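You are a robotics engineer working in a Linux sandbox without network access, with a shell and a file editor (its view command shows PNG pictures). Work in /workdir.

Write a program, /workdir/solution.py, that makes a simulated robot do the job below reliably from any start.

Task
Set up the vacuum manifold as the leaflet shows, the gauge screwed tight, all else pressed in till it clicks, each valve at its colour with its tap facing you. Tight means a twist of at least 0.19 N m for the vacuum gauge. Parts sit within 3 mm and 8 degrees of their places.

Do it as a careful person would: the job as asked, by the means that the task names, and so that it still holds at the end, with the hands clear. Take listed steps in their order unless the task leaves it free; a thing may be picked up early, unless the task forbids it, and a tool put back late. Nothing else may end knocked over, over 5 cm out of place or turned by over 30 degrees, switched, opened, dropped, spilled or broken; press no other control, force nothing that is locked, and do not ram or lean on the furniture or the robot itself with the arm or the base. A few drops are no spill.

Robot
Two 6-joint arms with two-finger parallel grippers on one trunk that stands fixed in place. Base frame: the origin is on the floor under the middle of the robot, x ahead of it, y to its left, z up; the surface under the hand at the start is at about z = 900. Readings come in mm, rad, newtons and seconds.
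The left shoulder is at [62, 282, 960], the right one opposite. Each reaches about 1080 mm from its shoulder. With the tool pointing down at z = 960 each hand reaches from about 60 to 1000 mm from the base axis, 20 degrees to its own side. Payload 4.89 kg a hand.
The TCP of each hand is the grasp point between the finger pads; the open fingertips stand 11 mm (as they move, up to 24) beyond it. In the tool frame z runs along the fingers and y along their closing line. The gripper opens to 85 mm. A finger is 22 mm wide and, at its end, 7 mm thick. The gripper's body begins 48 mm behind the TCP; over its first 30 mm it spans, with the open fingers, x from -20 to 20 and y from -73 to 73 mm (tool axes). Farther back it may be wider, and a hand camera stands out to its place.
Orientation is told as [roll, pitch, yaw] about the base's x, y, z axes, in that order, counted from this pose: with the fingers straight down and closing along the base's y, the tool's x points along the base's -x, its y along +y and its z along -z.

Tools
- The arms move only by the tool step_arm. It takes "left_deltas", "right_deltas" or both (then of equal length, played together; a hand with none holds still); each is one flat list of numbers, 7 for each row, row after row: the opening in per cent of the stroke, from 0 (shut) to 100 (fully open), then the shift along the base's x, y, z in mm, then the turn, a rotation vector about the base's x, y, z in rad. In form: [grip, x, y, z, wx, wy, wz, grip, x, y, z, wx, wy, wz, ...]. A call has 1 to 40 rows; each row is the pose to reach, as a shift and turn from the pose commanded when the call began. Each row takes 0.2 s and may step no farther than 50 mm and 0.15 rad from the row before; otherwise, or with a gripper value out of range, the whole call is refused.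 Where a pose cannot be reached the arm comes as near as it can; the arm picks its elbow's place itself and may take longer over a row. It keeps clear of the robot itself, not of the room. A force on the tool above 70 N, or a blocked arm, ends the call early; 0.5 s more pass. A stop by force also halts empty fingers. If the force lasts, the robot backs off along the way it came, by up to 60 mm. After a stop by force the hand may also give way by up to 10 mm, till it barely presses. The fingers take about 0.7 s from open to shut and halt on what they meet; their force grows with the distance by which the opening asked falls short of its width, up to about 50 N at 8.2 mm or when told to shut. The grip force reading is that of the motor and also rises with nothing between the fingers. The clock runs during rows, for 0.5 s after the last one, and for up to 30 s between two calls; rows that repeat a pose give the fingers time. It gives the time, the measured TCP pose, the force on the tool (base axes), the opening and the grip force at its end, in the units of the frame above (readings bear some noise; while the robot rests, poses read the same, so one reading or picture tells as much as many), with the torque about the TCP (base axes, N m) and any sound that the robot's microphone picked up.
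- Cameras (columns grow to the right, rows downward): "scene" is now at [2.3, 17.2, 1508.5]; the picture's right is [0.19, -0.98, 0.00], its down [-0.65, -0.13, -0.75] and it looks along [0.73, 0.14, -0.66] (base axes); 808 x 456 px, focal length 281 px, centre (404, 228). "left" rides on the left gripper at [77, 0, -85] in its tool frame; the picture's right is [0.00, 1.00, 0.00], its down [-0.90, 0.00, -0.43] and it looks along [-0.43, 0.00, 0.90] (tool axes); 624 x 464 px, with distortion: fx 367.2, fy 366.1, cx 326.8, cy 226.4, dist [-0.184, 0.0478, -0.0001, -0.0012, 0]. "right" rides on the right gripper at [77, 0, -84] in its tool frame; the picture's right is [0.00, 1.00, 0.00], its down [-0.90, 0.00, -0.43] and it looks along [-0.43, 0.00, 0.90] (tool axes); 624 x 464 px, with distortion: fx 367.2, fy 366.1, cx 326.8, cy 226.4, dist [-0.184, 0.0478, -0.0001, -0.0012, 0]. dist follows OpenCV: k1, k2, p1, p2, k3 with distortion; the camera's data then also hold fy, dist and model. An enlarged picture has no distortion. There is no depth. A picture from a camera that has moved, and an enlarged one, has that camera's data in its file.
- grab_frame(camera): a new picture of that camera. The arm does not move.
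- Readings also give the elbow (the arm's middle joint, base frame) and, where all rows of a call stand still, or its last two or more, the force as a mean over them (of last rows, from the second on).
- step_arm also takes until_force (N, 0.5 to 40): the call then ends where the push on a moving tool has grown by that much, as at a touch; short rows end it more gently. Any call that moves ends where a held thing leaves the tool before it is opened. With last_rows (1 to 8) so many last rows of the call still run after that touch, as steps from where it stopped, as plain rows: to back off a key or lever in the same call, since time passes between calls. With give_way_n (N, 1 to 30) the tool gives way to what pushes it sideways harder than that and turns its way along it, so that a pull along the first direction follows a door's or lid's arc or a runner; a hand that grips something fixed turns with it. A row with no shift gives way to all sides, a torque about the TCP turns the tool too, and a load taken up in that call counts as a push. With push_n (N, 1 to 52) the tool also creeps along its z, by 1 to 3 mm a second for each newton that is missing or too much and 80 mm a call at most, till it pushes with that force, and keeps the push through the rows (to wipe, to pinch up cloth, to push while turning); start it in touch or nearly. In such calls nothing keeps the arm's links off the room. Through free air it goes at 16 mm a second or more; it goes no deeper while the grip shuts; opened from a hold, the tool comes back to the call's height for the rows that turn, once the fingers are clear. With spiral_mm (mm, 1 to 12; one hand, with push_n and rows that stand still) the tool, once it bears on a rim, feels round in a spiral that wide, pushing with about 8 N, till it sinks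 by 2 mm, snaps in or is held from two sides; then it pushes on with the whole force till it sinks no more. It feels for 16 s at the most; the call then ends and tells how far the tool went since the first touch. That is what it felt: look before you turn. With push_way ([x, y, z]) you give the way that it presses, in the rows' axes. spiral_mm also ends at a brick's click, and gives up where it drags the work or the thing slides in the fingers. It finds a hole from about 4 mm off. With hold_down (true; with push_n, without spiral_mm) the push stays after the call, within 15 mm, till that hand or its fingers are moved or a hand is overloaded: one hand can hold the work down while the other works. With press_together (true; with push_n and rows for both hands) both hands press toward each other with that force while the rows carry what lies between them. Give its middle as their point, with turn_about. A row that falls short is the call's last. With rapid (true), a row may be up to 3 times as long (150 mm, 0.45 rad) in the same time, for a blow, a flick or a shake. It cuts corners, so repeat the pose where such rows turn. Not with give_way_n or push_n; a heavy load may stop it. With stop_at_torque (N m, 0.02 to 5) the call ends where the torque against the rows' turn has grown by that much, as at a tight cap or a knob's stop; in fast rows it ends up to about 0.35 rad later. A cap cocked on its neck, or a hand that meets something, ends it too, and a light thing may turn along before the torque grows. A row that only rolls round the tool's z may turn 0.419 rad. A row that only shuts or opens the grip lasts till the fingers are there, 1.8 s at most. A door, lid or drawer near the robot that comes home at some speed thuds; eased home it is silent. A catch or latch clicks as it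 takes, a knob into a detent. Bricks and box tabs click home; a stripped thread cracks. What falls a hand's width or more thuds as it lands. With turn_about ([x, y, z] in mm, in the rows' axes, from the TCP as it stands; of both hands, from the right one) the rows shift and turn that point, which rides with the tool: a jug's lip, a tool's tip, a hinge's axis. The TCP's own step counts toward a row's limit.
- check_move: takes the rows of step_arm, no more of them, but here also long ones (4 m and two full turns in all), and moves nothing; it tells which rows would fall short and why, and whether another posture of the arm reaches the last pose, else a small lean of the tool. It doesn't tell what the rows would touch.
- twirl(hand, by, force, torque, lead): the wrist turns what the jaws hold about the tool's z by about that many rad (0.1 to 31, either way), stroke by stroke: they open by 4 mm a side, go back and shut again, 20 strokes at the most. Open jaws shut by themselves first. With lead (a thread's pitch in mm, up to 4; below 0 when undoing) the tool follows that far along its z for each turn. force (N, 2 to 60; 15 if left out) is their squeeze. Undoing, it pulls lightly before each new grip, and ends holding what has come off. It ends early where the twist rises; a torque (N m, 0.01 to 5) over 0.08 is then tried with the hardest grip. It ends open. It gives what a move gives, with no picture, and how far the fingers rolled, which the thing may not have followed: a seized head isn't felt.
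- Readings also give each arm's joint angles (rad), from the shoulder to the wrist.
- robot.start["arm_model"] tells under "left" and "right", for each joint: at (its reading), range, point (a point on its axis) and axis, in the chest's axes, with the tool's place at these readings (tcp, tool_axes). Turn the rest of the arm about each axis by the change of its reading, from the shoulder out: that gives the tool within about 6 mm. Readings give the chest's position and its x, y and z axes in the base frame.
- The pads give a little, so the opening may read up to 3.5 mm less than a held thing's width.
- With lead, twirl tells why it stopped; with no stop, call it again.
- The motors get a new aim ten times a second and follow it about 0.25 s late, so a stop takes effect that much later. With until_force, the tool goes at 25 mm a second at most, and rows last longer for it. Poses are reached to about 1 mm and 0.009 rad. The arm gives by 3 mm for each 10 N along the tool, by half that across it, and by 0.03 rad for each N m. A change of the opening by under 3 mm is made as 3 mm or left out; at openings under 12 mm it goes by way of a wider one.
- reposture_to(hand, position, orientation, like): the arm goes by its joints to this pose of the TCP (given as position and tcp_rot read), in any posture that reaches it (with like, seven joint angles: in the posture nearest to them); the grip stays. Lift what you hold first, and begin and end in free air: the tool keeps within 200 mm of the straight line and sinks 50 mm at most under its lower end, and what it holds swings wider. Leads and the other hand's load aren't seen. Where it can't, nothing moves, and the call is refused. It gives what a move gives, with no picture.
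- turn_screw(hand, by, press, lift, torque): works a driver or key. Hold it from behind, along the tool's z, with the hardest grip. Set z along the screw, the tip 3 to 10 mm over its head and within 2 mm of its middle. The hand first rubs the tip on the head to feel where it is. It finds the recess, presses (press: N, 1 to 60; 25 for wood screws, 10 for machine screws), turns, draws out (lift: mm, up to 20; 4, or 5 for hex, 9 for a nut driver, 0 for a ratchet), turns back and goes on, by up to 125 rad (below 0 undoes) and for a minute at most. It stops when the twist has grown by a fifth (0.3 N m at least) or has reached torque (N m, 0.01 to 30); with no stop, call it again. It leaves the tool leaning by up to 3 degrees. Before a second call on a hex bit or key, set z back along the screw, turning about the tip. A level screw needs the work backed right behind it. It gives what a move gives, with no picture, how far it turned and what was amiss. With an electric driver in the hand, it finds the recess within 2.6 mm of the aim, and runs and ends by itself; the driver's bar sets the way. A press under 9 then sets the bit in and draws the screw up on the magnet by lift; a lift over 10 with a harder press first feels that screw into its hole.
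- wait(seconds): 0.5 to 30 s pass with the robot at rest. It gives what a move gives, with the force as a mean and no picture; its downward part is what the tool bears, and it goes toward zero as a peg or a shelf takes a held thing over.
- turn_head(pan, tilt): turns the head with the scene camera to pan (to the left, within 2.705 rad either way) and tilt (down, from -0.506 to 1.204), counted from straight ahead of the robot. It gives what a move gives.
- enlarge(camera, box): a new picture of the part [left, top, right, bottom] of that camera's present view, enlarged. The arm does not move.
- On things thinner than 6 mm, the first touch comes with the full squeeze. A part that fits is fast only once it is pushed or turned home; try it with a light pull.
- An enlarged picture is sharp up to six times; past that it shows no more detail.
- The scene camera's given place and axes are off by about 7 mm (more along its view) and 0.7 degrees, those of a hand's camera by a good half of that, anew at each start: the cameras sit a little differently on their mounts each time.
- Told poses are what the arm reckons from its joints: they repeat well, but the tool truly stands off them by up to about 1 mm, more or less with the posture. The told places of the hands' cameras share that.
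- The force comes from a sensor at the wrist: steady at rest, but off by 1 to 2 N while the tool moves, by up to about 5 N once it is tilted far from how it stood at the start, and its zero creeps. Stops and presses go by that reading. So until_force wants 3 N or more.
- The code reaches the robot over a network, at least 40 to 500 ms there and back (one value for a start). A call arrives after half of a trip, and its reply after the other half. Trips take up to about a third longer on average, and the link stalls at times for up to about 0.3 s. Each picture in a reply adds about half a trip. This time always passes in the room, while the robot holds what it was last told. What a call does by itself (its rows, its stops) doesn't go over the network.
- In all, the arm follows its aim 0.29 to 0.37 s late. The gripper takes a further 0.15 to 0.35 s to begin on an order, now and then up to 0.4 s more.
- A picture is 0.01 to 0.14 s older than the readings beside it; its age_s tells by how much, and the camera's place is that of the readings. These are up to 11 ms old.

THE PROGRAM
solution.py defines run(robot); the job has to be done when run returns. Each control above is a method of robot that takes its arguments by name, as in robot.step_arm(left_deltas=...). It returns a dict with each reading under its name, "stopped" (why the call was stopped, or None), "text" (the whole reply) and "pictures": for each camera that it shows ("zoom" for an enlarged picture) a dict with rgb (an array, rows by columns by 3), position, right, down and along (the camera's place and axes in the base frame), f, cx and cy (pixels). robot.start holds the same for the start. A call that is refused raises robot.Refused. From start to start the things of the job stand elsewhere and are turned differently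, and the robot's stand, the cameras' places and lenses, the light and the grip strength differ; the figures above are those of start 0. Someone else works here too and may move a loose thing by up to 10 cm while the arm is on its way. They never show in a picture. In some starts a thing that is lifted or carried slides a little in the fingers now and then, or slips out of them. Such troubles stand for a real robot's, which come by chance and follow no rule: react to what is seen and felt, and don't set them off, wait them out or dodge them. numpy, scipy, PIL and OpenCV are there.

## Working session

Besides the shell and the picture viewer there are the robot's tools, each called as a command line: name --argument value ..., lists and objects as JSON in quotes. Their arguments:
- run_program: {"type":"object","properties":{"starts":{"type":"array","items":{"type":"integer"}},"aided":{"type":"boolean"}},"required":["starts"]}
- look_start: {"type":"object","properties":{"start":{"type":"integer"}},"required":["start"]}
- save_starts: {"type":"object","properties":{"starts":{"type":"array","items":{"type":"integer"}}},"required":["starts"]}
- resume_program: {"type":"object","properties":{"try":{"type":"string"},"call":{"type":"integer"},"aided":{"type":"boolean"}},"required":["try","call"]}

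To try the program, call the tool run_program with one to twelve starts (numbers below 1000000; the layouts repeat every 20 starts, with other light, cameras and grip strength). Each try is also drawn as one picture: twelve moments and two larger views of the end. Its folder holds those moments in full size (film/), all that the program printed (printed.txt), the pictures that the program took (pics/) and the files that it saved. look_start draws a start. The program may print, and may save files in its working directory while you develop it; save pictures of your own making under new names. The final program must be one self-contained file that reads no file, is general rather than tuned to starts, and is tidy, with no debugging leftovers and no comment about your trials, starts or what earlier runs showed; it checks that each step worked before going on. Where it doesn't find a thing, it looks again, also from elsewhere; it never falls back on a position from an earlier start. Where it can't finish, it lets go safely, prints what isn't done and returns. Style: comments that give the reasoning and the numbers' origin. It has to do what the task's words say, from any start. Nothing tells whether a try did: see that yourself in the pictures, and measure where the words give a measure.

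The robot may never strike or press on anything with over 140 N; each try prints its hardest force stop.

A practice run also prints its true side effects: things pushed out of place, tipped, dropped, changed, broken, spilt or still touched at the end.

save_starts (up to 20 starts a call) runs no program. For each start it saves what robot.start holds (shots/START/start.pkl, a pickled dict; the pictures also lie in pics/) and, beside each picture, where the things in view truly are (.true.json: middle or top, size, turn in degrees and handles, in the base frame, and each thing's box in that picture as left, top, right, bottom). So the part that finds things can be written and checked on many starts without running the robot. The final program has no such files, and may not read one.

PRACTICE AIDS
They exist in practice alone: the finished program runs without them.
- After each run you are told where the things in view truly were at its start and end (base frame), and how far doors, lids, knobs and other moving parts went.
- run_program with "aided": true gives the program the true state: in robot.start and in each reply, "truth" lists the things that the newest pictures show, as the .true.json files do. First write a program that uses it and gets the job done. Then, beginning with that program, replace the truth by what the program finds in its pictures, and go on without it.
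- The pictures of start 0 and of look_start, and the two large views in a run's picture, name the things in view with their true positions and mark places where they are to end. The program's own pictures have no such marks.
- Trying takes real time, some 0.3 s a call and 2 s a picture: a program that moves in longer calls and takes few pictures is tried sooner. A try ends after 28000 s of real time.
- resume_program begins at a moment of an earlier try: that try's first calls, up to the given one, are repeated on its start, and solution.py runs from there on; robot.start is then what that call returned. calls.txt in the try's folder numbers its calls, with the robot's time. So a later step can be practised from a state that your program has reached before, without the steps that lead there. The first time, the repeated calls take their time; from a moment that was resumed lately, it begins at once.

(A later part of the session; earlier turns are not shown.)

```bash
cd /workdir && cat src/10_geom.py src/20_shapes.py src/25_things.py
```

```text
import collections
import contextlib
import functools
import itertools
import math
import re

import cv2
import numpy as np
from scipy.spatial.transform import Rotation

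# ---------------------------------------------------------------------------
# Geometry.  A pose is a 4 x 4 matrix; lengths are mm, angles rad.
# ---------------------------------------------------------------------------
X, Y, Z = np.eye(3)
DOWN = np.diag([-1.0, 1.0, -1.0])  # the tool's axes at roll = pitch = yaw = 0


def vec(*values):
    return np.array(values, float)


def norm(v):
    return np.linalg.norm(v, axis=-1)


def unit(v):
    return v / np.maximum(norm(v), 1e-9)[..., None]


def rot(v):
    """Rotation matrix of a rotation vector."""
    return cv2.Rodrigues(np.array(v, float))[0]


def rotvec(R):
    return Rotation.from_matrix(R).as_rotvec()


def angle(a, b):
    return math.acos(np.clip(unit(a) @ unit(b), -1.0, 1.0))


def wrap(a):
    return (a + math.pi) % (2 * math.pi) - math.pi


def heading(v):
    return math.atan2(v[1], v[0])


def pose(R=np.eye(3), p=(0, 0, 0)):
    T = np.eye(4)
    T[:3, :3], T[:3, 3] = R, p
    return T


def shift(*p):
    return pose(p=np.ravel(p))


def turn(v):
    return pose(rot(v))


def inv(T):
    return pose(T[:3, :3].T, -T[:3, :3].T @ T[:3, 3])


def apply(T, points):
    return np.asarray(points, float) @ T[:3, :3].T + T[:3, 3]


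def step6(x):
    """The small pose change with shift x[:3] and rotation vector x[3:6]."""
    return pose(rot(x[3:6]), x[:3])


def nudged(T, x):
    """T shifted by x[:3] and turned by x[3:6] about its own origin, in the outer axes."""
    return pose(rot(x[3:6]) @ T[:3, :3], T[:3, 3] + x[:3])


def axes_from(z, x):
    """Axes with this z, and x as near to the given one as it can be."""
    z = unit(z)
    x = unit(x - z * (x @ z))
    return np.stack([x, np.cross(z, x), z], 1)


def spread(a, b, gap):
    """Evenly spaced values inside a..b, about `gap` apart."""
    n = max(1, round(abs(b - a) / gap))
    return a + (b - a) * (np.arange(n) + 0.5) / n


def grid(reach, gap):
    """Shifts `gap` apart, up to `reach` (one value for each axis) either way."""
    steps = [gap * np.arange(-round(r / gap), round(r / gap) + 1) for r in reach]
    return np.stack(np.meshgrid(*steps), -1).reshape(-1, 3)
# ---------------------------------------------------------------------------
# Shapes.  Each gives the edges that it shows to an eye (points and their
# tangents), and tells which lines of sight it blocks.  Those with a colour
# also have a `core`: points at which a picture should show that colour.
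# ---------------------------------------------------------------------------
SKIN = 0.2  # solids are shrunk by this, so that they don't hide their own edges


def slab(start, way, low, high):
    """Interval of t in which start + t * way lies between low and high."""
    way = np.where(np.abs(way) < 1e-9, 1e-9, way)
    a, b = (low - start) / way, (high - start) / way
    return np.minimum(a, b), np.maximum(a, b)


def between(a, b, gap):
    return a + spread(0, 1, gap / max(norm(b - a), 1e-6))[:, None] * (b - a)


class Line:
    """A straight edge."""
    colour = None

    def __init__(self, a, b):
        self.a, self.b = vec(*a), vec(*b)

    def edges(self, eye, gap):
        points = between(self.a, self.b, gap)
        return points, np.tile(unit(self.b - self.a), (len(points), 1))


class Ring(Line):
    """A circle on a face: a hole's rim or a printed dot."""

    def __init__(self, centre, radius, colour=None, axis=Z):
        self.centre, self.radius, self.colour = vec(*centre), radius, colour
        self.u, self.v = np.roll(axis, 1), np.roll(axis, 2)
        self.core = self.centre + 0.6 * radius * np.array([self.u, self.v, -self.u, -self.v])

    def edges(self, eye, gap):
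        a = spread(0, 2 * math.pi, min(gap / self.radius, 0.5))[:, None]
        out = np.cos(a) * self.u + np.sin(a) * self.v
        return self.centre + self.radius * out, np.cos(a) * self.v - np.sin(a) * self.u


class Patch(Line):
    """Points of a surface that has a colour and no edges."""

    def __init__(self, points, colour):
        self.core, self.colour = np.array(points, float), colour

    def edges(self, eye, gap):
        return join([])


class Rod:
    """A cylinder or cone from `low` to `high` along an axis through `at`.  `rims` are
    the ends that show an edge; `clear` is how deep one can see into its side."""

    def __init__(self, low, high, radius, top_radius=None, colour=None, axis=Z, at=(0, 0, 0),
                 rims=(0, 1), clear=SKIN):
        self.low, self.high, self.axis, self.at, self.clear = low, high, axis, vec(*at), clear
        self.radii, self.colour = (radius, top_radius or radius), colour
        self.ends = [Ring(self.at + h * axis, r, axis=axis) for h, r in zip((low, high), self.radii)]
        self.rims = [self.ends[i] for i in rims]
        # Off the axis, as a highlight may run along the middle.
        self.core = np.concatenate([between(a, b, 4) for a, b in zip(*(end.core for end in self.ends))])

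    def edges(self, eye, gap):
        found = [ring.edges(eye, gap) for ring in self.rims]
        (r0, r1), length = self.radii, self.high - self.low
        height = (eye - self.at) @ self.axis
        out = eye - self.at - height * self.axis
        # The outline runs where the line of sight grazes the side.
        cos = (r0 + (r1 - r0) * (height - self.low) / length) / max(norm(out), 1e-6)
        if abs(cos) < 0.9:
            out = unit(out)
            across = math.sqrt(1 - cos * cos) * np.cross(self.axis, out)
            for side in (cos * out + across, cos * out - across):
                found.append(Line(self.ends[0].centre + r0 * side,
                                  self.ends[1].centre + r1 * side).edges(eye, gap))
        return join(found)

    def blocks(self, points, eye):
        start, way = points - self.at, eye - points
        h, dh = start @ self.axis, way @ self.axis
        t0, t1 = slab(h, dh, self.low + SKIN, self.high - SKIN)
        a = np.maximum((way * way).sum(1) - dh * dh, 1e-9)
        b = (start * way).sum(1) - h * dh
        c = (start * start).sum(1) - h * h - (min(self.radii) - self.clear) ** 2
        root = np.sqrt(np.maximum(b * b - a * c, 0))
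        return np.maximum(np.maximum(t0, (-b - root) / a), 0) < np.minimum(t1, (-b + root) / a)

    def hull(self, gap):
        return np.concatenate([ring.edges(None, gap)[0] for ring in self.ends])

    def distance(self, points):
        h = (points - self.at) @ self.axis
        out = np.stack([norm(points - self.at - h[..., None] * self.axis) - max(self.radii),
                        np.maximum(self.low - h, h - self.high)], -1)
        return norm(np.maximum(out, 0)) + np.minimum(out.max(-1), 0)


class Block:
    """A box between two corners, with its edges rounded off by `bevel`."""

    def __init__(self, low, high, bevel=0.0, colour=None, drawn=True):
        self.low, self.high = np.minimum(low, high) * 1.0, np.maximum(low, high) * 1.0
        self.bevel, self.colour, self.drawn = bevel, colour, drawn
        inset = (self.high - self.low).min() / 2
        self.core = between(self.low + inset, self.high - inset, 0.9 * inset)

    def edges(self, eye, gap):
        found = []
        low, high = self.low + self.bevel, self.high - self.bevel
        for k, si, sj in itertools.product(range(3 * self.drawn), (-1, 1), (-1, 1)):
            i, j = (k + 1) % 3, (k + 2) % 3
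            a = low.copy()
            a[i], a[j] = high[i] if si > 0 else low[i], high[j] if sj > 0 else low[j]
            facing_i, facing_j = si * (eye[i] - a[i]), sj * (eye[j] - a[j])
            if facing_i * facing_j < 0:  # on the outline: graze the rounding
                graze = self.bevel / math.hypot(facing_i, facing_j)
                a[i] += si * graze * abs(facing_j)
                a[j] += sj * graze * abs(facing_i)
            elif self.bevel or facing_i < 0:  # a rounded crease is too soft to place
                continue
            b = a.copy()
            b[k] = high[k]
            found.append(Line(a, b).edges(eye, gap))
        return join(found)

    def blocks(self, points, eye):
        inset = SKIN + 0.3 * self.bevel
        t0, t1 = slab(points, eye - points, self.low + inset, self.high - inset)
        return np.maximum(t0.max(1), 0) < np.minimum(t1.min(1), 1)

    def hull(self, gap):
        corners = np.array(list(itertools.product(*zip(self.low, self.high))))
        return np.concatenate([corners] + [between(a, b, gap) for a, b in
                                           itertools.combinations(corners, 2) if (a != b).sum() == 1])

    def distance(self, points):
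        out = np.maximum(self.low - points, points - self.high)
        return norm(np.maximum(out, 0)) + np.minimum(out.max(-1), 0)


def join(pieces):
    pieces = pieces or [(np.zeros((0, 3)), np.zeros((0, 3)))]
    return tuple(np.concatenate(column) for column in zip(*pieces))


def solids(shapes):
    return [shape for shape in shapes if not isinstance(shape, Line)]


def hull(shapes, gap):
    """Points along the edges of these shapes."""
    return np.concatenate([shape.hull(gap) for shape in solids(shapes)])


def hidden(shapes, points, eye):
    covered = np.zeros(len(points), bool)
    for shape in solids(shapes):
        covered |= shape.blocks(points, eye)
    return covered


def outline(shapes, eye, gap):
    """The edges of these shapes that an eye (in their frame) can see."""
    points, tangents = join([shape.edges(eye, gap) for shape in shapes])
    seen = ~hidden(shapes, points, eye)
    return points[seen], tangents[seen]


def patches(shapes, eye):
    """For each colour, the points at which an eye should see it."""
    found = {}
    for colour in dict.fromkeys(shape.colour for shape in shapes if shape.colour):
        points = np.concatenate([shape.core for shape in shapes if shape.colour == colour])
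        found[colour] = points[~hidden([s for s in shapes if s.colour != colour], points, eye)]
    return found


# ---------------------------------------------------------------------------
# The things of the job.  Sizes come from fitting these shapes to close-ups.
# ---------------------------------------------------------------------------
# The leaflet's order of the ports, from the end away from the gauge.
PORT_COLOURS = ("red", "yellow", "black", "green", "blue", "black")

# Manifold: the origin is the middle of the row of ports, at their tops; x points
# away from the side with the dots, which is the side that faces the robot.
PORTS = [vec(0, 100 - 40 * i, 0) for i in range(6)]
BOSS = vec(0, -149, 0)
MANIFOLD_HEIGHT = 60
MANIFOLD = ([Rod(-12, 0, 7.5, at=p, rims=(1,)) for p in PORTS] + [Ring(p, 4.56) for p in PORTS]
            + [Ring(p + (-21, 0, -11.8), 6.45, c) for p, c in zip(PORTS, PORT_COLOURS)]
            + [Rod(-12, 0, 10.4, at=BOSS, rims=(1,)), Ring(BOSS, 6.66)])

# A way to take a part: the point between the pads and their closing line (None for
# any line across the axis), the width there, a cost against better ways, and where
# on the pads the point may lie: off their middle, and up from their ends.
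Hold = collections.namedtuple("Hold", "point line width cost offsets depths",
                              defaults=(0.0, (0, -3.5, 3.5, -7, 7), (5.5, 4.0, 2.5, 1.0)))
# The pinch of a lying part's tip: the pads' edge stays 1.5 mm from the shoulder.
TIP_PINCH = Hold((0, 0, -5), None, 5.6, 0.0, (7.5,))


class Part:
    """A kind of part.  Its origin is at its shoulder, with z up; the tip (or the
    gauge's thread) reaches 9 mm below that."""

    def __init__(self, name, shapes, length, width, bite, signs, mark, pinch, holds, rests, least, sure):
        self.name, self.shapes, self.length = name, shapes, length
        self.width, self.bite = width, bite  # held round its top: the width, and how far down
        self.signs = signs  # for each telling colour, the least and most that shows, in mm2
        self.mark = mark  # about the middle of what has those colours
        self.pinch, self.holds = pinch, holds  # a hold that leaves its top free, and any others
        self.rests = rests  # the ways it may lie or stand
        # The agreement that counts as a find, and one that no wrong pose of it reaches.
        self.least, self.sure = least, sure
        self.grain = max(1.2, width / 20)  # mm between the poses that a search tries
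        self.hull = hull(shapes, 3)
        self.trunk = max((s for s in shapes if isinstance(s, Rod)), key=lambda rod: rod.high - rod.low)

    def foot(self, T):
        """Height of its lowest point."""
        return apply(T, self.hull)[:, 2].min()

    def middle(self, T):
        return apply(T, (0, 0, (self.length - TIP) / 2))


TIP = 9
YAWS = np.radians(np.arange(0, 360, 15))
# The round bodies feel twelve-sided: pads that shut on them roll them to these lines.
FLATS = [rot(yaw * Z) @ X for yaw in YAWS[1::2]]


def lying(rolls, tilts):
    return [rot(yaw * Z) @ rot(math.radians(90 - tilt) * Y) @ rot(math.radians(90 + roll) * Z)
            for yaw in YAWS for roll in rolls for tilt in tilts]


def tip(colour):
    return Rod(-TIP, 0, 2.66, 2.97, colour, rims=(0,))


def valve(colour):
    """The tap points along x.  Lying flat, a valve rests on one end of the handle,
    with the tap 15 degrees above level; on a rim it takes other rolls and tilts."""
    shapes = [tip("white"), Rod(0, 32, 7, colour="white"), Ring((0, 0, 32), 4.65),
              Rod(-9, -5.5, 4.8, colour=colour, axis=X, at=(0, 0, 11), rims=(0,)),
              Rod(5.5, 12, 4.8, colour=colour, axis=X, at=(0, 0, 11), rims=()),
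              Block((12, -11, 7.5), (18, 11, 14.5), 1.0, colour)]
    holds = [Hold((0, 0, 28.5), None, 14), Hold((0, 0, 11.5), Z, 41, 1.0),
             Hold((4.5, 0, 11), X, 27, 1.5), Hold((0, 0, -5.5), None, 5.6, 1.5)]
    # The handle's upper end stands out even where the body is hemmed in.
    holds += [Hold((15, y, 11), Z, 7, 2.0, depths=(2.5, 1.0, 0.0)) for y in (-8, 8)]
    rests = lying((-10, 15, 50, 90, 130, 165, 190), (0, -18, 18)) + [rot(yaw * Z) for yaw in YAWS]
    return Part(f"{colour} valve", shapes, length=32, width=14, bite=13, signs={colour: (30, 900)},
                mark=vec(13, 0, 11), pinch=TIP_PINCH, holds=holds, rests=rests, least=0.42, sure=0.65)


VALVES = {colour: valve(colour) for colour in PORT_COLOURS if colour != "black"}
ON_END = [np.eye(3), DOWN]
STOPPER = Part(
    "stopper", [tip("black"), Rod(0, 16, 6.9, colour="black"), Rod(16, 18, 6.9, 5.5, rims=(1,))],
    length=18, width=13.8, bite=11, signs={"black": (30, 900)}, mark=vec(0, 0, 7), pinch=TIP_PINCH,
    holds=[Hold((0, 0, 8), None, 13.8), Hold((0, 0, 4.5), Z, 27, 1.0), Hold((0, 0, -5.5), None, 5.6, 1.5)]
    # Corner to corner: the pads' friction holds it up to 35 degrees askew.
    + [Hold((1.3 * side, 0, 4.5), rot(side * skew * Y) @ Z, width, 1.0 + 2 * skew)
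       for side in (-1, 1) for skew, width in ((0.3, 28.1), (0.6, 26.8))],
    rests=lying((0,), (0, -20, 20)) + ON_END, least=0.42, sure=0.58)
# Clear plastic, through which the two edges of its filter show.  The thin lip round
# its mouth is seen, but the pads shut on the tube as if it weren't there.
COLUMN = Part(
    "column", [tip(None), Rod(0, 5, 6, 9.5, rims=(0,)), Rod(5, 60, 9.5, rims=(0,), clear=2),
               Ring((0, 0, 12), 8.3), Ring((0, 0, 16), 8.3),
               Ring((0, 0, 58), 11.2), Ring((0, 0, 60), 11.2), Ring((0, 0, 60), 8.3)],
    length=60, width=18.4, bite=22, signs={"mauve": (12, 400)}, mark=vec(0, 0, 14),
    pinch=Hold((0, 0, 14), None, 18.4),
    holds=[Hold((0, 0, z), None, 18.4, 0.01 * abs(z - 32)) for z in (12, 32, 54)],
    rests=lying((0,), (0, -25, 25, 45, 65)) + ON_END, least=0.35, sure=0.5)
# Toppled, it rests on the rims of its thread and case, 41 degrees above level, or on its side.
GAUGE = Part(
    "gauge", [Rod(-TIP, 0, 4.85, rims=(0,)), Rod(0, 11.8, 8.5, rims=(0,)), Rod(11.8, 33.6, 23.5, clear=1.5),
              Ring((0, 0, 33.8), 21.2, "white"), Patch(Ring((0, 0, 11.8), 18).edges(None, 8)[0], "dark"),
              Patch(Ring((0, 0, 23), 22.3).edges(None, 8)[0], "dark")],
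    length=34, width=47.6, bite=18, signs={"white": (800, 2600), "black": (350, 4000)}, mark=vec(0, 0, 23),
    pinch=Hold((0, 0, -2), None, 18, 0.0, (0,)), holds=[Hold((0, 0, 24), None, 47.6)],
    rests=lying((15,), (0, 41)) + ON_END, least=0.42, sure=0.6)
KIT = {GAUGE: 1, STOPPER: 2, COLUMN: 4, **dict.fromkeys(VALVES.values(), 1)}  # how many of each


def frame(*corners, inset=0.0):
    """Lines round a polygon, each ending `inset` short of its corners."""
    corners = np.array(corners, float)
    return [Line(a + inset * unit(b - a), b - inset * unit(b - a))
            for a, b in zip(corners, np.roll(corners, 1, 0))]


# What is only in the way.  The origins of these lie on the tray's floor, but the
# leaflet's: it is an A3 board that leans back by 30 degrees from its lower right corner.
TRAY_FLOOR = 4  # above the bench


def tray_border(out):
    x, y = 150 + out, 420 + out
    return frame((x, y, 4), (x, -y, 4), (-x, -y, 4), (-x, y, 4), inset=18)


# The colours on either side tell the rim's outer edge from its inner one.
TRAY = tray_border(0) + [Patch(outline(tray_border(out), None, 30)[0], colour)
                         for out, colour in ((-4, "tray"), (4, "white"))]
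HOLDER = ([Block((-55, -75, 0), (55, 75, 16))]
          + [Ring((x, y, 16), 3.4) for x in (-35, 35) for y in (-55, 0, 55)])
RACK = [Block((-55, -80, 0), (55, 80, 34))]
RACKED_AT = {COLUMN: 13, GAUGE: 34}  # heights of their shoulders in the rack
LEAFLET = frame((0, 0, 0), (0, 420, 0), (150, 420, 260), (150, 0, 260))


def fingertips(width):
    """How far the fingertips stand beyond the TCP: each finger swings on a 57.5 mm
    link, which stands 37 mm out and 44 mm ahead when the hand is open."""
    return 11 + math.sqrt(57.5 ** 2 - (37 - (STROKE - width) / 2) ** 2) - 44


def pads(width):
    """The edges of the two pads that the hand's camera sees best (tool frame)."""
    end, lines = fingertips(width), []
    for side in (-1, 1):
        for a, b in (((-11, 0, -34), (-11, 0, -5)), ((11, 6.6, -35), (11, 6.6, -5)),
                     ((10.4, .7, -2.6), (10.4, 5.6, -2.6)), ((11, 2.2, -37.4), (11, 6.2, -37.4))):
            lines.append(Line(*[(x, side * (width / 2 + y), end + z) for x, y, z in (a, b)]))
    return lines


def fingers(width):
    """Boxes round both fingers: pad, its back, and the two links above it."""
    end, inner = fingertips(width), width / 2
    return [Block((-x, side * y0, z0), (x, side * y1, z1)) for side in (-1, 1)
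            for x, y0, y1, z0, z1 in ((11, inner, inner + 7, end - 38, end),
                                      (7.5, inner + 7, inner + 15, end - 38, end - 6),
                                      (14, inner + 3, inner + 31, end - 62, end - 36),
                                      (20, 0, max(64, inner + 31), -90, min(end - 62, -45)))]


WRIST = [Rod(-142, -70, 37.5), Block((40, -22, -125), (100, 22, -72))]  # body and camera
```

```bash
cd /workdir && cat src/30_view.py src/40_arm.py
```

```text
# ---------------------------------------------------------------------------
# Pictures, and fitting shapes to their edges.
# ---------------------------------------------------------------------------
# Brightness and two colour differences; the colour ones count more, as they
# mark a part's border but not a shadow's.
CHANNELS = np.array([[0.33, 0.34, 0.33], [1.0, 0.0, -1.0], [-0.6, 1.2, -0.6]], np.float32)


# Bounds on log(red / green), log(blue / green) and brightness, with the bench's
# white as 1.  They lie half way between the things' measured colours.
COLOURS = {
    "red": ((0.55, 9), (-0.6, 0.5), (0.1, 9)),
    "yellow": ((-0.05, 0.5), (-9, -0.6), (0.1, 9)),
    "green": ((-9, -0.4), (-9, -0.2), (0.05, 9)),
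    "blue": ((-9, -0.15), (0.4, 9), (0.15, 9)),
    "black": ((-0.14, 0.2), (-0.2, 0.13), (-9, 0.42)),
    "dark": ((-0.24, 0.2), (-0.2, 0.2), (-9, 0.42)),  # glossy black, which mirrors the tray
    "white": ((-0.15, 0.2), (-0.3, 0.12), (0.45, 9)),
    "mauve": ((-0.2, 0.3), (-0.1, 0.35), (0.25, 9)),
    "tray": ((-0.45, -0.13), (0.09, 0.36), (0.15, 0.8)),
}


def colour_map(rgb, colour):
    """How well (0 to 1) pixels, divided by the bench's white, show a colour."""
    r, g, b = np.moveaxis(np.log(rgb + 0.02), -1, 0)  # 0.02 keeps dark grain out
    # Seen through plastic, mauve is so faint that only its lack of green tells it.
    match = np.clip((r + b - 2 * g) / 0.09, 0, 1) if colour == "mauve" else 1.0
    for value, (low, high) in zip((r - g, b - g, rgb.max(-1)), COLOURS[colour]):
        match = match * np.clip(0.5 + np.minimum(value - low, high - value) / 0.1, 0, 1)
    return match


def bench_white(rgb):
    """The colour of the bench top: the bright part of a picture that is full of it."""
    pixels = rgb[::4, ::4].reshape(-1, 3).astype(np.float32)
    order = np.argsort(pixels.sum(1))
    return np.median(pixels[order[len(order) * 6 // 10:len(order) * 9 // 10]], 0)


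class View:
    """An undistorted picture with its camera's pose, and the bench's colour in it."""

    def __init__(self, picture, camera, white):
        self.camera, self.white = camera, white
        self.f = picture["f"]
        self.centre = vec(picture["cx"], picture["cy"]) - 0.5  # pixel middles
        self.rgb = cv2.GaussianBlur(picture["rgb"].astype(np.float32), (0, 0), 0.8)
        self.size = vec(*self.rgb.shape[1::-1])
        self.screens = []  # (pose, shapes) of what may hide things
        self.tool = None  # the pose of the hand that took it

    def pixels(self, points):
        """Pixels of points in the camera's frame."""
        return self.centre + self.f * points[..., :2] / np.maximum(points[..., 2:], 1.0)

    def project(self, points):
        return self.pixels(apply(inv(self.camera), points))

    def ray(self, pixels):
        flat = (np.asarray(pixels, float) - self.centre) / self.f
        return np.concatenate([flat, np.ones_like(flat[..., :1])], -1) @ self.camera[:3, :3].T

    def at_height(self, pixels, z):
        ray, eye = self.ray(pixels), self.camera[:3, 3]
        return eye + ray * (z - eye[2]) / np.minimum(ray[..., 2:], -1e-3)

    def shows(self, points, margin=3):
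        """Which points (camera frame) lie in the picture with nothing in front."""
        pixels = self.pixels(points)
        seen = ((pixels > margin) & (pixels < self.size - margin)).all(1) & (points[:, 2] > 20)
        for place, shapes in self.screens:
            back = inv(place) @ self.camera
            seen &= ~hidden(shapes, apply(back, points), back[:3, 3])
        return seen

    def colours(self, pixels):
        flat = pixels.reshape(-1, pixels.shape[-2], 2).astype(np.float32)
        values = cv2.remap(self.rgb, flat, None, cv2.INTER_LINEAR, borderMode=cv2.BORDER_REPLICATE)
        return values.reshape(pixels.shape[:-1] + (3,))

    def blobs(self, colour, z, smallest, largest):
        """Middles (pixels) of the patches of a colour whose area in mm2, if they lie at
        height z, is in this range; the largest first."""
        mask = (colour_map(self.rgb / self.white, colour) > 0.5).astype(np.uint8)
        _, _, stats, middles = cv2.connectedComponentsWithStats(mask)
        depth = apply(inv(self.camera), self.at_height(middles, z))[:, 2]
        areas = stats[:, cv2.CC_STAT_AREA] * (depth / self.f) ** 2
        return [middles[i] for i in np.argsort(-areas) if i and smallest < areas[i] < largest]


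def match_edges(view, shapes, place, reach, gap):
    """Search across each visible edge of the shapes (posed in the camera's frame)
    for the picture's edge, up to `reach` mm away.  Gives the model points, the
    edge normals, the pixels found, the edges' strength (0 to 1) and mm per pixel."""
    points, tangents = outline(shapes, inv(place)[:3, 3], gap)
    seen = view.shows(apply(place, points))
    points, tangents = points[seen], tangents[seen]
    if len(points) < 4:
        return None
    local = apply(place, points)
    pixels = view.pixels(local)
    along = unit(view.pixels(apply(place, points + 0.1 * tangents)) - pixels)
    normals = along[:, ::-1] * (1, -1)
    scale = np.median(local[:, 2]) / view.f
    span = max(reach / scale, 2.5)
    stride = max(1.0, span / 12)
    offsets = stride * np.arange(-math.ceil(span / stride) - 2, math.ceil(span / stride) + 3)
    line = pixels[:, None] + normals[:, None] * offsets[:, None]
    # Three parallel profiles: their mean has less grain, and their difference
    # gives away edges that cross the model's instead of following it.
    side = along[:, None] * 1.5 * stride
    left, middle, right = (view.colours(line + k * side) @ CHANNELS.T for k in (-1, 0, 1))
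    profile = (left + middle + right) / 3
    light = profile[..., 0].mean(1, keepdims=True) + 25
    across = norm(profile[:, 2:] - profile[:, :-2]) / light
    crossing = norm(right - left)[:, 1:-1] / light / 1.5
    inner = across[:, 1:-1]
    clean = np.maximum(inner - crossing[:, 1:-1], 0)
    strength = clean ** 2 / (clean ** 2 + 0.05 ** 2)
    peaks = (inner >= across[:, :-2]) & (inner >= across[:, 2:])
    merit = peaks * strength * clean ** 0.3 * np.exp(-(offsets[2:-2] / span) ** 2)
    rows, best = np.arange(len(points)), merit.argmax(1)
    a, b, c = (across[rows, best + k] for k in range(3))
    fine = np.clip(0.5 * (a - c) / np.minimum(a - 2 * b + c, -1e-6), -0.5, 0.5)
    found = pixels + normals * (offsets[best + 2] + fine * stride)[:, None]
    return points, normals, found, (strength * peaks)[rows, best], scale


def fit(sights, start, prior, reaches, gap=1.2):
    """Adjust parameters till the models' edges lie on the pictures' edges.

    sights: (view, shapes, function from parameters to pose in the camera's frame).
    prior: function from parameters to residuals in standard deviations.
    Gives the parameters and, for each sight, the share of edges that match."""
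    x, tiny = np.array(start, float), 1e-4
    for reach in reaches:
        trials = [x] + list(x + tiny * np.eye(len(x)))
        columns, weights, tolerances = [], [], []
        for view, shapes, place in sights:
            match = match_edges(view, shapes, place(x), reach, gap)
            if match:
                points, normals, found, strength, scale = match
                columns.append([((view.pixels(apply(place(t), points)) - found) * normals).sum(1)
                                * scale for t in trials])
                # Errors of neighbouring edge points aren't independent; 0.15 mm plus
                # half a pixel each gives the priors their due.
                weights.append(strength / (0.15 + 0.5 * scale) ** 2)
                tolerances.append(np.full(len(points), max(0.3 * reach, 0.6 * scale)))
        if not columns:
            break
        errors, weight, tolerance = (np.concatenate(v, -1) for v in (columns, weights, tolerances))
        beliefs = np.array([prior(t) for t in trials])
        J, K = (errors[1:] - errors[0]).T / tiny, (beliefs[1:] - beliefs[0]).T / tiny
        change = np.zeros(len(x))
        for _ in range(4):  # reweighting drops the edges that belong to something else
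            w = weight / (1 + ((errors[0] + J @ change) / tolerance) ** 2) ** 2
            change = -np.linalg.solve(J.T @ (J * w[:, None]) + K.T @ K + 1e-3 * np.eye(len(x)),
                                      J.T @ (w * errors[0]) + K.T @ beliefs[0])
        x = x + change
    return x, [agreement(view, shapes, place(x), gap) for view, shapes, place in sights]


def agreement(view, shapes, place, gap=1.2):
    """Share of the model's visible edges that have a picture edge right at them, less
    where the colours are wrong.  True fits give 0.5 to 0.9, false ones up to 0.3."""
    match = match_edges(view, shapes, place, 0.6, gap)
    if not match:
        return 0.0
    points, normals, found, strength, scale = match
    miss = ((view.pixels(apply(place, points)) - found) * normals).sum(1) * scale
    paint = [colour_map(view.colours(view.pixels(points)) / view.white, colour).mean()
             for colour, points in painted(view, shapes, place)]
    return float(np.mean(strength * np.exp(-(miss / (0.25 + 0.7 * scale)) ** 2))
                 * (0.25 + 0.75 * np.mean(paint or 1)))


def painted(view, shapes, place, margin=3):
    """Each colour that should show, with its points in the camera's frame."""
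    for colour, points in patches(shapes, inv(place)[:3, 3]).items():
        points = apply(place, points)
        points = points[view.shows(points, margin)]
        if len(points):
            yield colour, points


def refine(view, shapes, guess, slack, reach, gap=1.0, belief=lambda T: []):
    """How well shapes fit a view at their best pose near a guess, and that pose.
    `slack` is how far off the guess may be: three shifts and three turns.
    `belief` gives more that is known of a pose, in standard deviations."""
    x, scores = fit([(view, shapes, lambda x: inv(view.camera) @ nudged(guess, x))], np.zeros(6),
                    lambda x: np.r_[x / slack, belief(nudged(guess, x))],
                    np.geomspace(reach, 0.5, 7), gap)
    return scores[0], nudged(guess, x)


def best_of(results):
    return max(results, key=lambda result: result[0], default=(0.0, None))


def edge_maps(image):
    """For eight directions, how clear an edge (0 to 1) runs across each pixel."""
    channels = image @ CHANNELS.T
    light = cv2.blur(channels[..., 0], (7, 7)) + 25
    gx, gy = (cv2.Sobel(channels, cv2.CV_32F, *order) / 4 for order in ((1, 0), (0, 1)))
    maps = []
    for a in np.arange(8) * math.pi / 8:
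        cos, sin = math.cos(a), math.sin(a)
        clean = np.maximum(norm(cos * gx + sin * gy) - 1.5 * norm(cos * gy - sin * gx), 0) / light
        maps.append(clean ** 2 / (clean ** 2 + 0.08 ** 2))
    return np.array(maps)


def search(view, shapes, poses, shifts, tolerance, gap=None):
    """Try each pose with each shift.  Gives (score, pose) for each pose's best
    shift, best first.  Edges count when they are within about `tolerance` mm."""
    eye = inv(view.camera)
    depth = np.median([apply(eye, T[:3, 3])[2] for T in poses])
    shrink = min(1.0, depth / view.f / tolerance)
    small = cv2.resize(view.rgb, None, fx=shrink, fy=shrink, interpolation=cv2.INTER_AREA)
    colours = list(dict.fromkeys(shape.colour for shape in shapes if shape.colour))
    maps = list(edge_maps(small)) + [colour_map(small / view.white, c) for c in colours]
    maps = np.pad(np.array(maps), ((0, 0), (1, 1), (1, 1)))  # nothing counts outside the picture
    moves, ranked = (shifts @ eye[:3, :3].T).astype(np.float32), []

    def mean(layers, points):
        pixels = (view.pixels(points.astype(np.float32) + moves[:, None]) + 0.5) * shrink + 1
        u, v = (np.clip(pixels[..., k], 0, maps.shape[2 - k] - 1).astype(int) for k in (0, 1))
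        return maps[layers, v, u].mean(1)

    for T in poses:
        place = eye @ T
        points, tangents = outline(shapes, inv(place)[:3, 3], gap or 1.5 * tolerance)
        seen = view.shows(apply(place, points), margin=-1e6)
        if seen.sum() < 6:
            continue
        points, tangents = apply(place, points[seen]), tangents[seen] @ place[:3, :3].T
        along = view.pixels(points + 0.1 * tangents) - view.pixels(points)
        directions = np.round(np.arctan2(along[:, 0], -along[:, 1]) * 8 / math.pi).astype(int) % 8
        paint = [mean(8 + colours.index(c), p) for c, p in painted(view, shapes, place, -1e6)]
        score = mean(directions, points) * (0.25 + 0.75 * np.mean(paint or [1], 0))
        ranked.append((float(score.max()), shift(shifts[score.argmax()]) @ T))
    return sorted(ranked, key=lambda entry: -entry[0])


# ---------------------------------------------------------------------------
# The arms: reach, motion, fingers and cameras.
# ---------------------------------------------------------------------------
STROKE = 85.3
# The hand camera as it is meant to sit; Hand.mount holds how it really sits.
MOUNT = pose(axes_from(vec(-0.43, 0, 0.903), Y), (77, 0, -84.3))


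TOUCH = 4.0  # N: just above the noise of a moving tool


class Trouble(Exception):
    """A step didn't work; the caller may look again and retry."""


class Link:
    """The robot's controls, with the newest readings kept."""

    def __init__(self, robot):
        self.robot, self.start, self.readings = robot, robot.start, dict(robot.start)
        self.clicked = False  # whether the microphone has picked up a push fit going home

    def call(self, name, **arguments):
        try:
            reply = getattr(self.robot, name)(**arguments)
        except self.robot.Refused as reason:
            raise Trouble(f"{name} was refused: {reason}")
        self.readings.update(reply)
        self.clicked |= bool(re.search("heard:.*(snap|click)", reply["text"]))
        return reply


class Chain:
    """One arm's kinematics, from the model that the robot gives."""

    def __init__(self, start, side):
        model = start["arm_model"][side]
        self.used = [i for i, (low, high) in enumerate(model["range"]) if high > low]
        chest = pose(np.array(start["chest axes"], float).T, start["chest position"])
        self.home = np.array(model["at"])[self.used]
        self.range = np.array(model["range"])[self.used]
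        self.points = apply(chest, np.array(model["point"])[self.used])
        self.axes = unit(np.array(model["axis"])[self.used] @ chest[:3, :3].T)
        self.tool = chest @ pose(np.array(model["tool_axes"]).T, model["tcp"])
        self.roll_sense = np.sign(self.axes[5] @ self.tool[:3, 2])

    def forward(self, joints):
        """The tool's pose, and each joint's point and axis."""
        T, points, axes = np.eye(4), [], []
        for point, axis, change in zip(self.points, self.axes, joints - self.home):
            points.append(apply(T, point))
            axes.append(T[:3, :3] @ axis)
            R = rot(axis * change)
            T = T @ pose(R, point - R @ point)
        return T @ self.tool, np.array(points), np.array(axes)

    def solve(self, goal):
        """Joint angles for a pose, in the posture of the start, or None.  The last
        joint only rolls the tool, so five joints place and aim it first."""
        joints = self.home.copy()
        for _ in range(40):
            T, points, axes = self.forward(joints)
            # 200 mm per rad weighs the aim like the position: it is the hand's length.
            error = np.r_[goal[:3, 3] - T[:3, 3], 200 * (goal[:3, 2] - T[:3, 2])]
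            if norm(error) < 0.5:
                roll = heading(T[:3, :3].T @ goal[:3, 0])
                joints[5] = wrap(joints[5] + self.roll_sense * roll)
                return joints
            J = np.c_[np.cross(axes, T[:3, 3] - points), 200 * np.cross(axes, T[:3, 2])][:5].T
            change = np.linalg.solve(J.T @ J + 25 * np.eye(5), J.T @ error)
            joints[:5] += change * min(1, 0.4 / np.abs(change).max())
        return None

    def reaches(self, goal):
        """Whether a pose is reached with room to spare: the model is good to 6 mm,
        which an elbow bent by 0.3 rad covers, and a wrist near straight would flip."""
        joints = self.solve(goal)
        return (joints is not None and joints[2] > 0.3 and math.sin(joints[4]) > 0.35
                and np.all(np.abs(joints - self.range.mean(1)) < np.ptp(self.range, axis=1) / 2 - 0.1))


class Hand:
    def __init__(self, link, side):
        self.link, self.side = link, side
        self.chain = Chain(link.start, side)
        self.lens = link.start["pictures"][side]
        self.mount, self.white = MOUNT, bench_white(self.lens["rgb"])
        self.aim = self.tool  # the pose last commanded: rows count from it
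        self.opening, self.pad_sights = STROKE, []
        self.part = self.grasp = None  # what it holds, and that part's pose in the tool's frame

    def read(self, name):
        return np.array(self.link.readings[f"{self.side}_{name}"], float)

    @property
    def tool(self):
        return pose(Rotation.from_euler("xyz", self.read("tcp_rot")).as_matrix() @ DOWN,
                    self.read("position"))

    @property
    def width(self):
        return float(self.read("gripper_width"))

    def play(self, poses, **options):
        """One call of step_arm through these poses."""
        grip, rows = float(np.clip(100 * self.opening / STROKE, 0, 100)), []
        for T in poses:
            rows += [grip, *(T[:3, 3] - self.aim[:3, 3]), *rotvec(T[:3, :3] @ self.aim[:3, :3].T)]
        reply = self.link.call("step_arm", **{f"{self.side}_deltas": [float(v) for v in rows]},
                               **options)
        self.aim = self.tool if reply["stopped"] else poses[-1]
        return reply

    def path(self, stops, stride):
        """Poses along straight ways through these stops.  The tool rolls the way
        round that keeps the last joint inside its range."""
        poses = []
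        for start, goal in zip([self.aim, *stops], stops):
            swing = unit(np.cross(start[:3, 2], goal[:3, 2])) * angle(start[:3, 2], goal[:3, 2])
            roll = heading((rot(swing) @ start[:3, :3]).T @ goal[:3, 0])
            first, last = self.chain.solve(start), self.chain.solve(goal)
            if first is not None and last is not None:
                needed = self.chain.roll_sense * (last[5] - first[5])
                roll += 2 * math.pi * round((needed - roll) / (2 * math.pi))
            way = goal[:3, 3] - start[:3, 3]
            count = math.ceil(max(norm(way) / stride, math.hypot(norm(swing), roll) / 0.135) - 1e-6)
            poses += [pose(rot(t * swing) @ start[:3, :3] @ rot(t * roll * Z), start[:3, 3] + t * way)
                      for t in (np.arange(count) + 1) / max(count, 1)]
        return poses

    def move(self, *stops, stride=40.0):
        """Go through free air; `stride` is mm per row of 0.2 s."""
        poses = self.path(stops, stride) + [stops[-1]] * 2
        for first in range(0, len(poses), 22):  # 22 rows stay under half a turn
            reply = self.play(poses[first:first + 22])
            if reply["stopped"]:
                raise Trouble(f"the {self.side} arm was stopped: {reply['stopped']}")
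        if norm(self.tool[:3, 3] - stops[-1][:3, 3]) > 5:
            self.aim = self.tool
            raise Trouble(f"the {self.side} arm fell short of its goal")

    def feel(self, goal, force=TOUCH, stride=2.0):
        """Go slowly, and stop at a touch.  Tells whether there was one."""
        poses = self.path([goal], max(stride, norm(goal[:3, 3] - self.aim[:3, 3]) / 36))
        return bool(self.play(poses + [goal], until_force=force)["stopped"])

    def approach(self, goal):
        """Go down among things, any of which may have been moved since it was seen."""
        start = self.aim
        if self.feel(goal, 6.0, 5.0):
            self.move(start, stride=15)
            raise Trouble(f"the {self.side} hand met something on its way")

    def grip(self, opening):
        self.opening = opening
        self.play([self.aim] * 2)

    def look(self, at=None, span=None):
        """A picture from the hand's camera, whole or `span` mm wide about a point."""
        height, width = self.lens["rgb"].shape[:2]
        box = vec(0, 0, width, height)
        if at is not None:
            point = apply(inv(self.tool @ self.mount), at)
            flat = point[:2] / max(point[2], 30)
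            pixel = (vec(self.lens["cx"], self.lens["cy"])
                     + self.lens["f"] * flat * (1 + self.lens["dist"][0] * min(flat @ flat, 0.6)))
            # Past six times there is no more detail.
            half = box[2:] / 2 * np.clip(self.lens["f"] * span / max(point[2], 30) / width, 1 / 6, 1)
            pixel = np.clip(pixel, half, box[2:] - half)
            box = np.r_[pixel - half, pixel + half]
        reply = self.link.call("enlarge", camera=self.side, box=box.tolist())
        view = View(reply["pictures"]["zoom"], self.tool @ self.mount, self.white)
        # The pads look a little thicker than they read; their edges mustn't count as a part's.
        view.tool, view.screens = self.tool, [(self.tool, fingers(max(self.width - 1.2, 0)))]
        return view

    def see_pads(self):
        """Find roughly how the camera really sits from the pads, whose place is known.
        A wide and a narrow opening together fix its distance as well as its direction."""
        self.pad_sights = []
        for opening in (14, 60):
            self.grip(opening)
            view = self.look(apply(self.tool, (0, 0, 5)), opening + 60)
            view.camera, view.screens = self.mount, []
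            self.pad_sights.append((view, pads(self.width)))
        _, offset = search(*self.pad_sights[1], [np.eye(4)], grid((10, 10, 14), 0.8), 0.8)[0]
        self.mount = inv(offset) @ self.mount
        self.calibrate([], np.eye(4))

    def calibrate(self, views, manifold):
        """Fit the camera's mount to the pads and to views of the manifold: seen from
        near and far, that fixes the camera's aim, which the pads alone leave open by
        half a degree.  Gives the worst agreement and the manifold's pose."""
        def mount(x):
            return self.mount @ step6(x)

        sights = [(view, shapes, lambda x: inv(mount(x))) for view, shapes in self.pad_sights]
        sights += [(view, MANIFOLD, lambda x, T=view.tool: inv(T @ mount(x)) @ nudged(manifold, x[6:]))
                   for view in views]
        slack = np.r_[3, 3, 3, 0.006, 0.006, 0.006, on_surface(5, 0.02, 5)]
        x, scores = fit(sights, np.zeros(12), lambda x: x / slack, (3, 2, 1.5, 1, 0.7, 0.5, 0.4, 0.4)[
            0 if views else 2:], gap=0.8)
        self.mount = mount(x)
        return min(scores), nudged(manifold, x[6:])


def upright(point, yaw=0.0):
    """Tool pose with the fingers straight down; at yaw 0 the camera is on the robot's side."""
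    return pose(rot(yaw * Z) @ DOWN, point)
```

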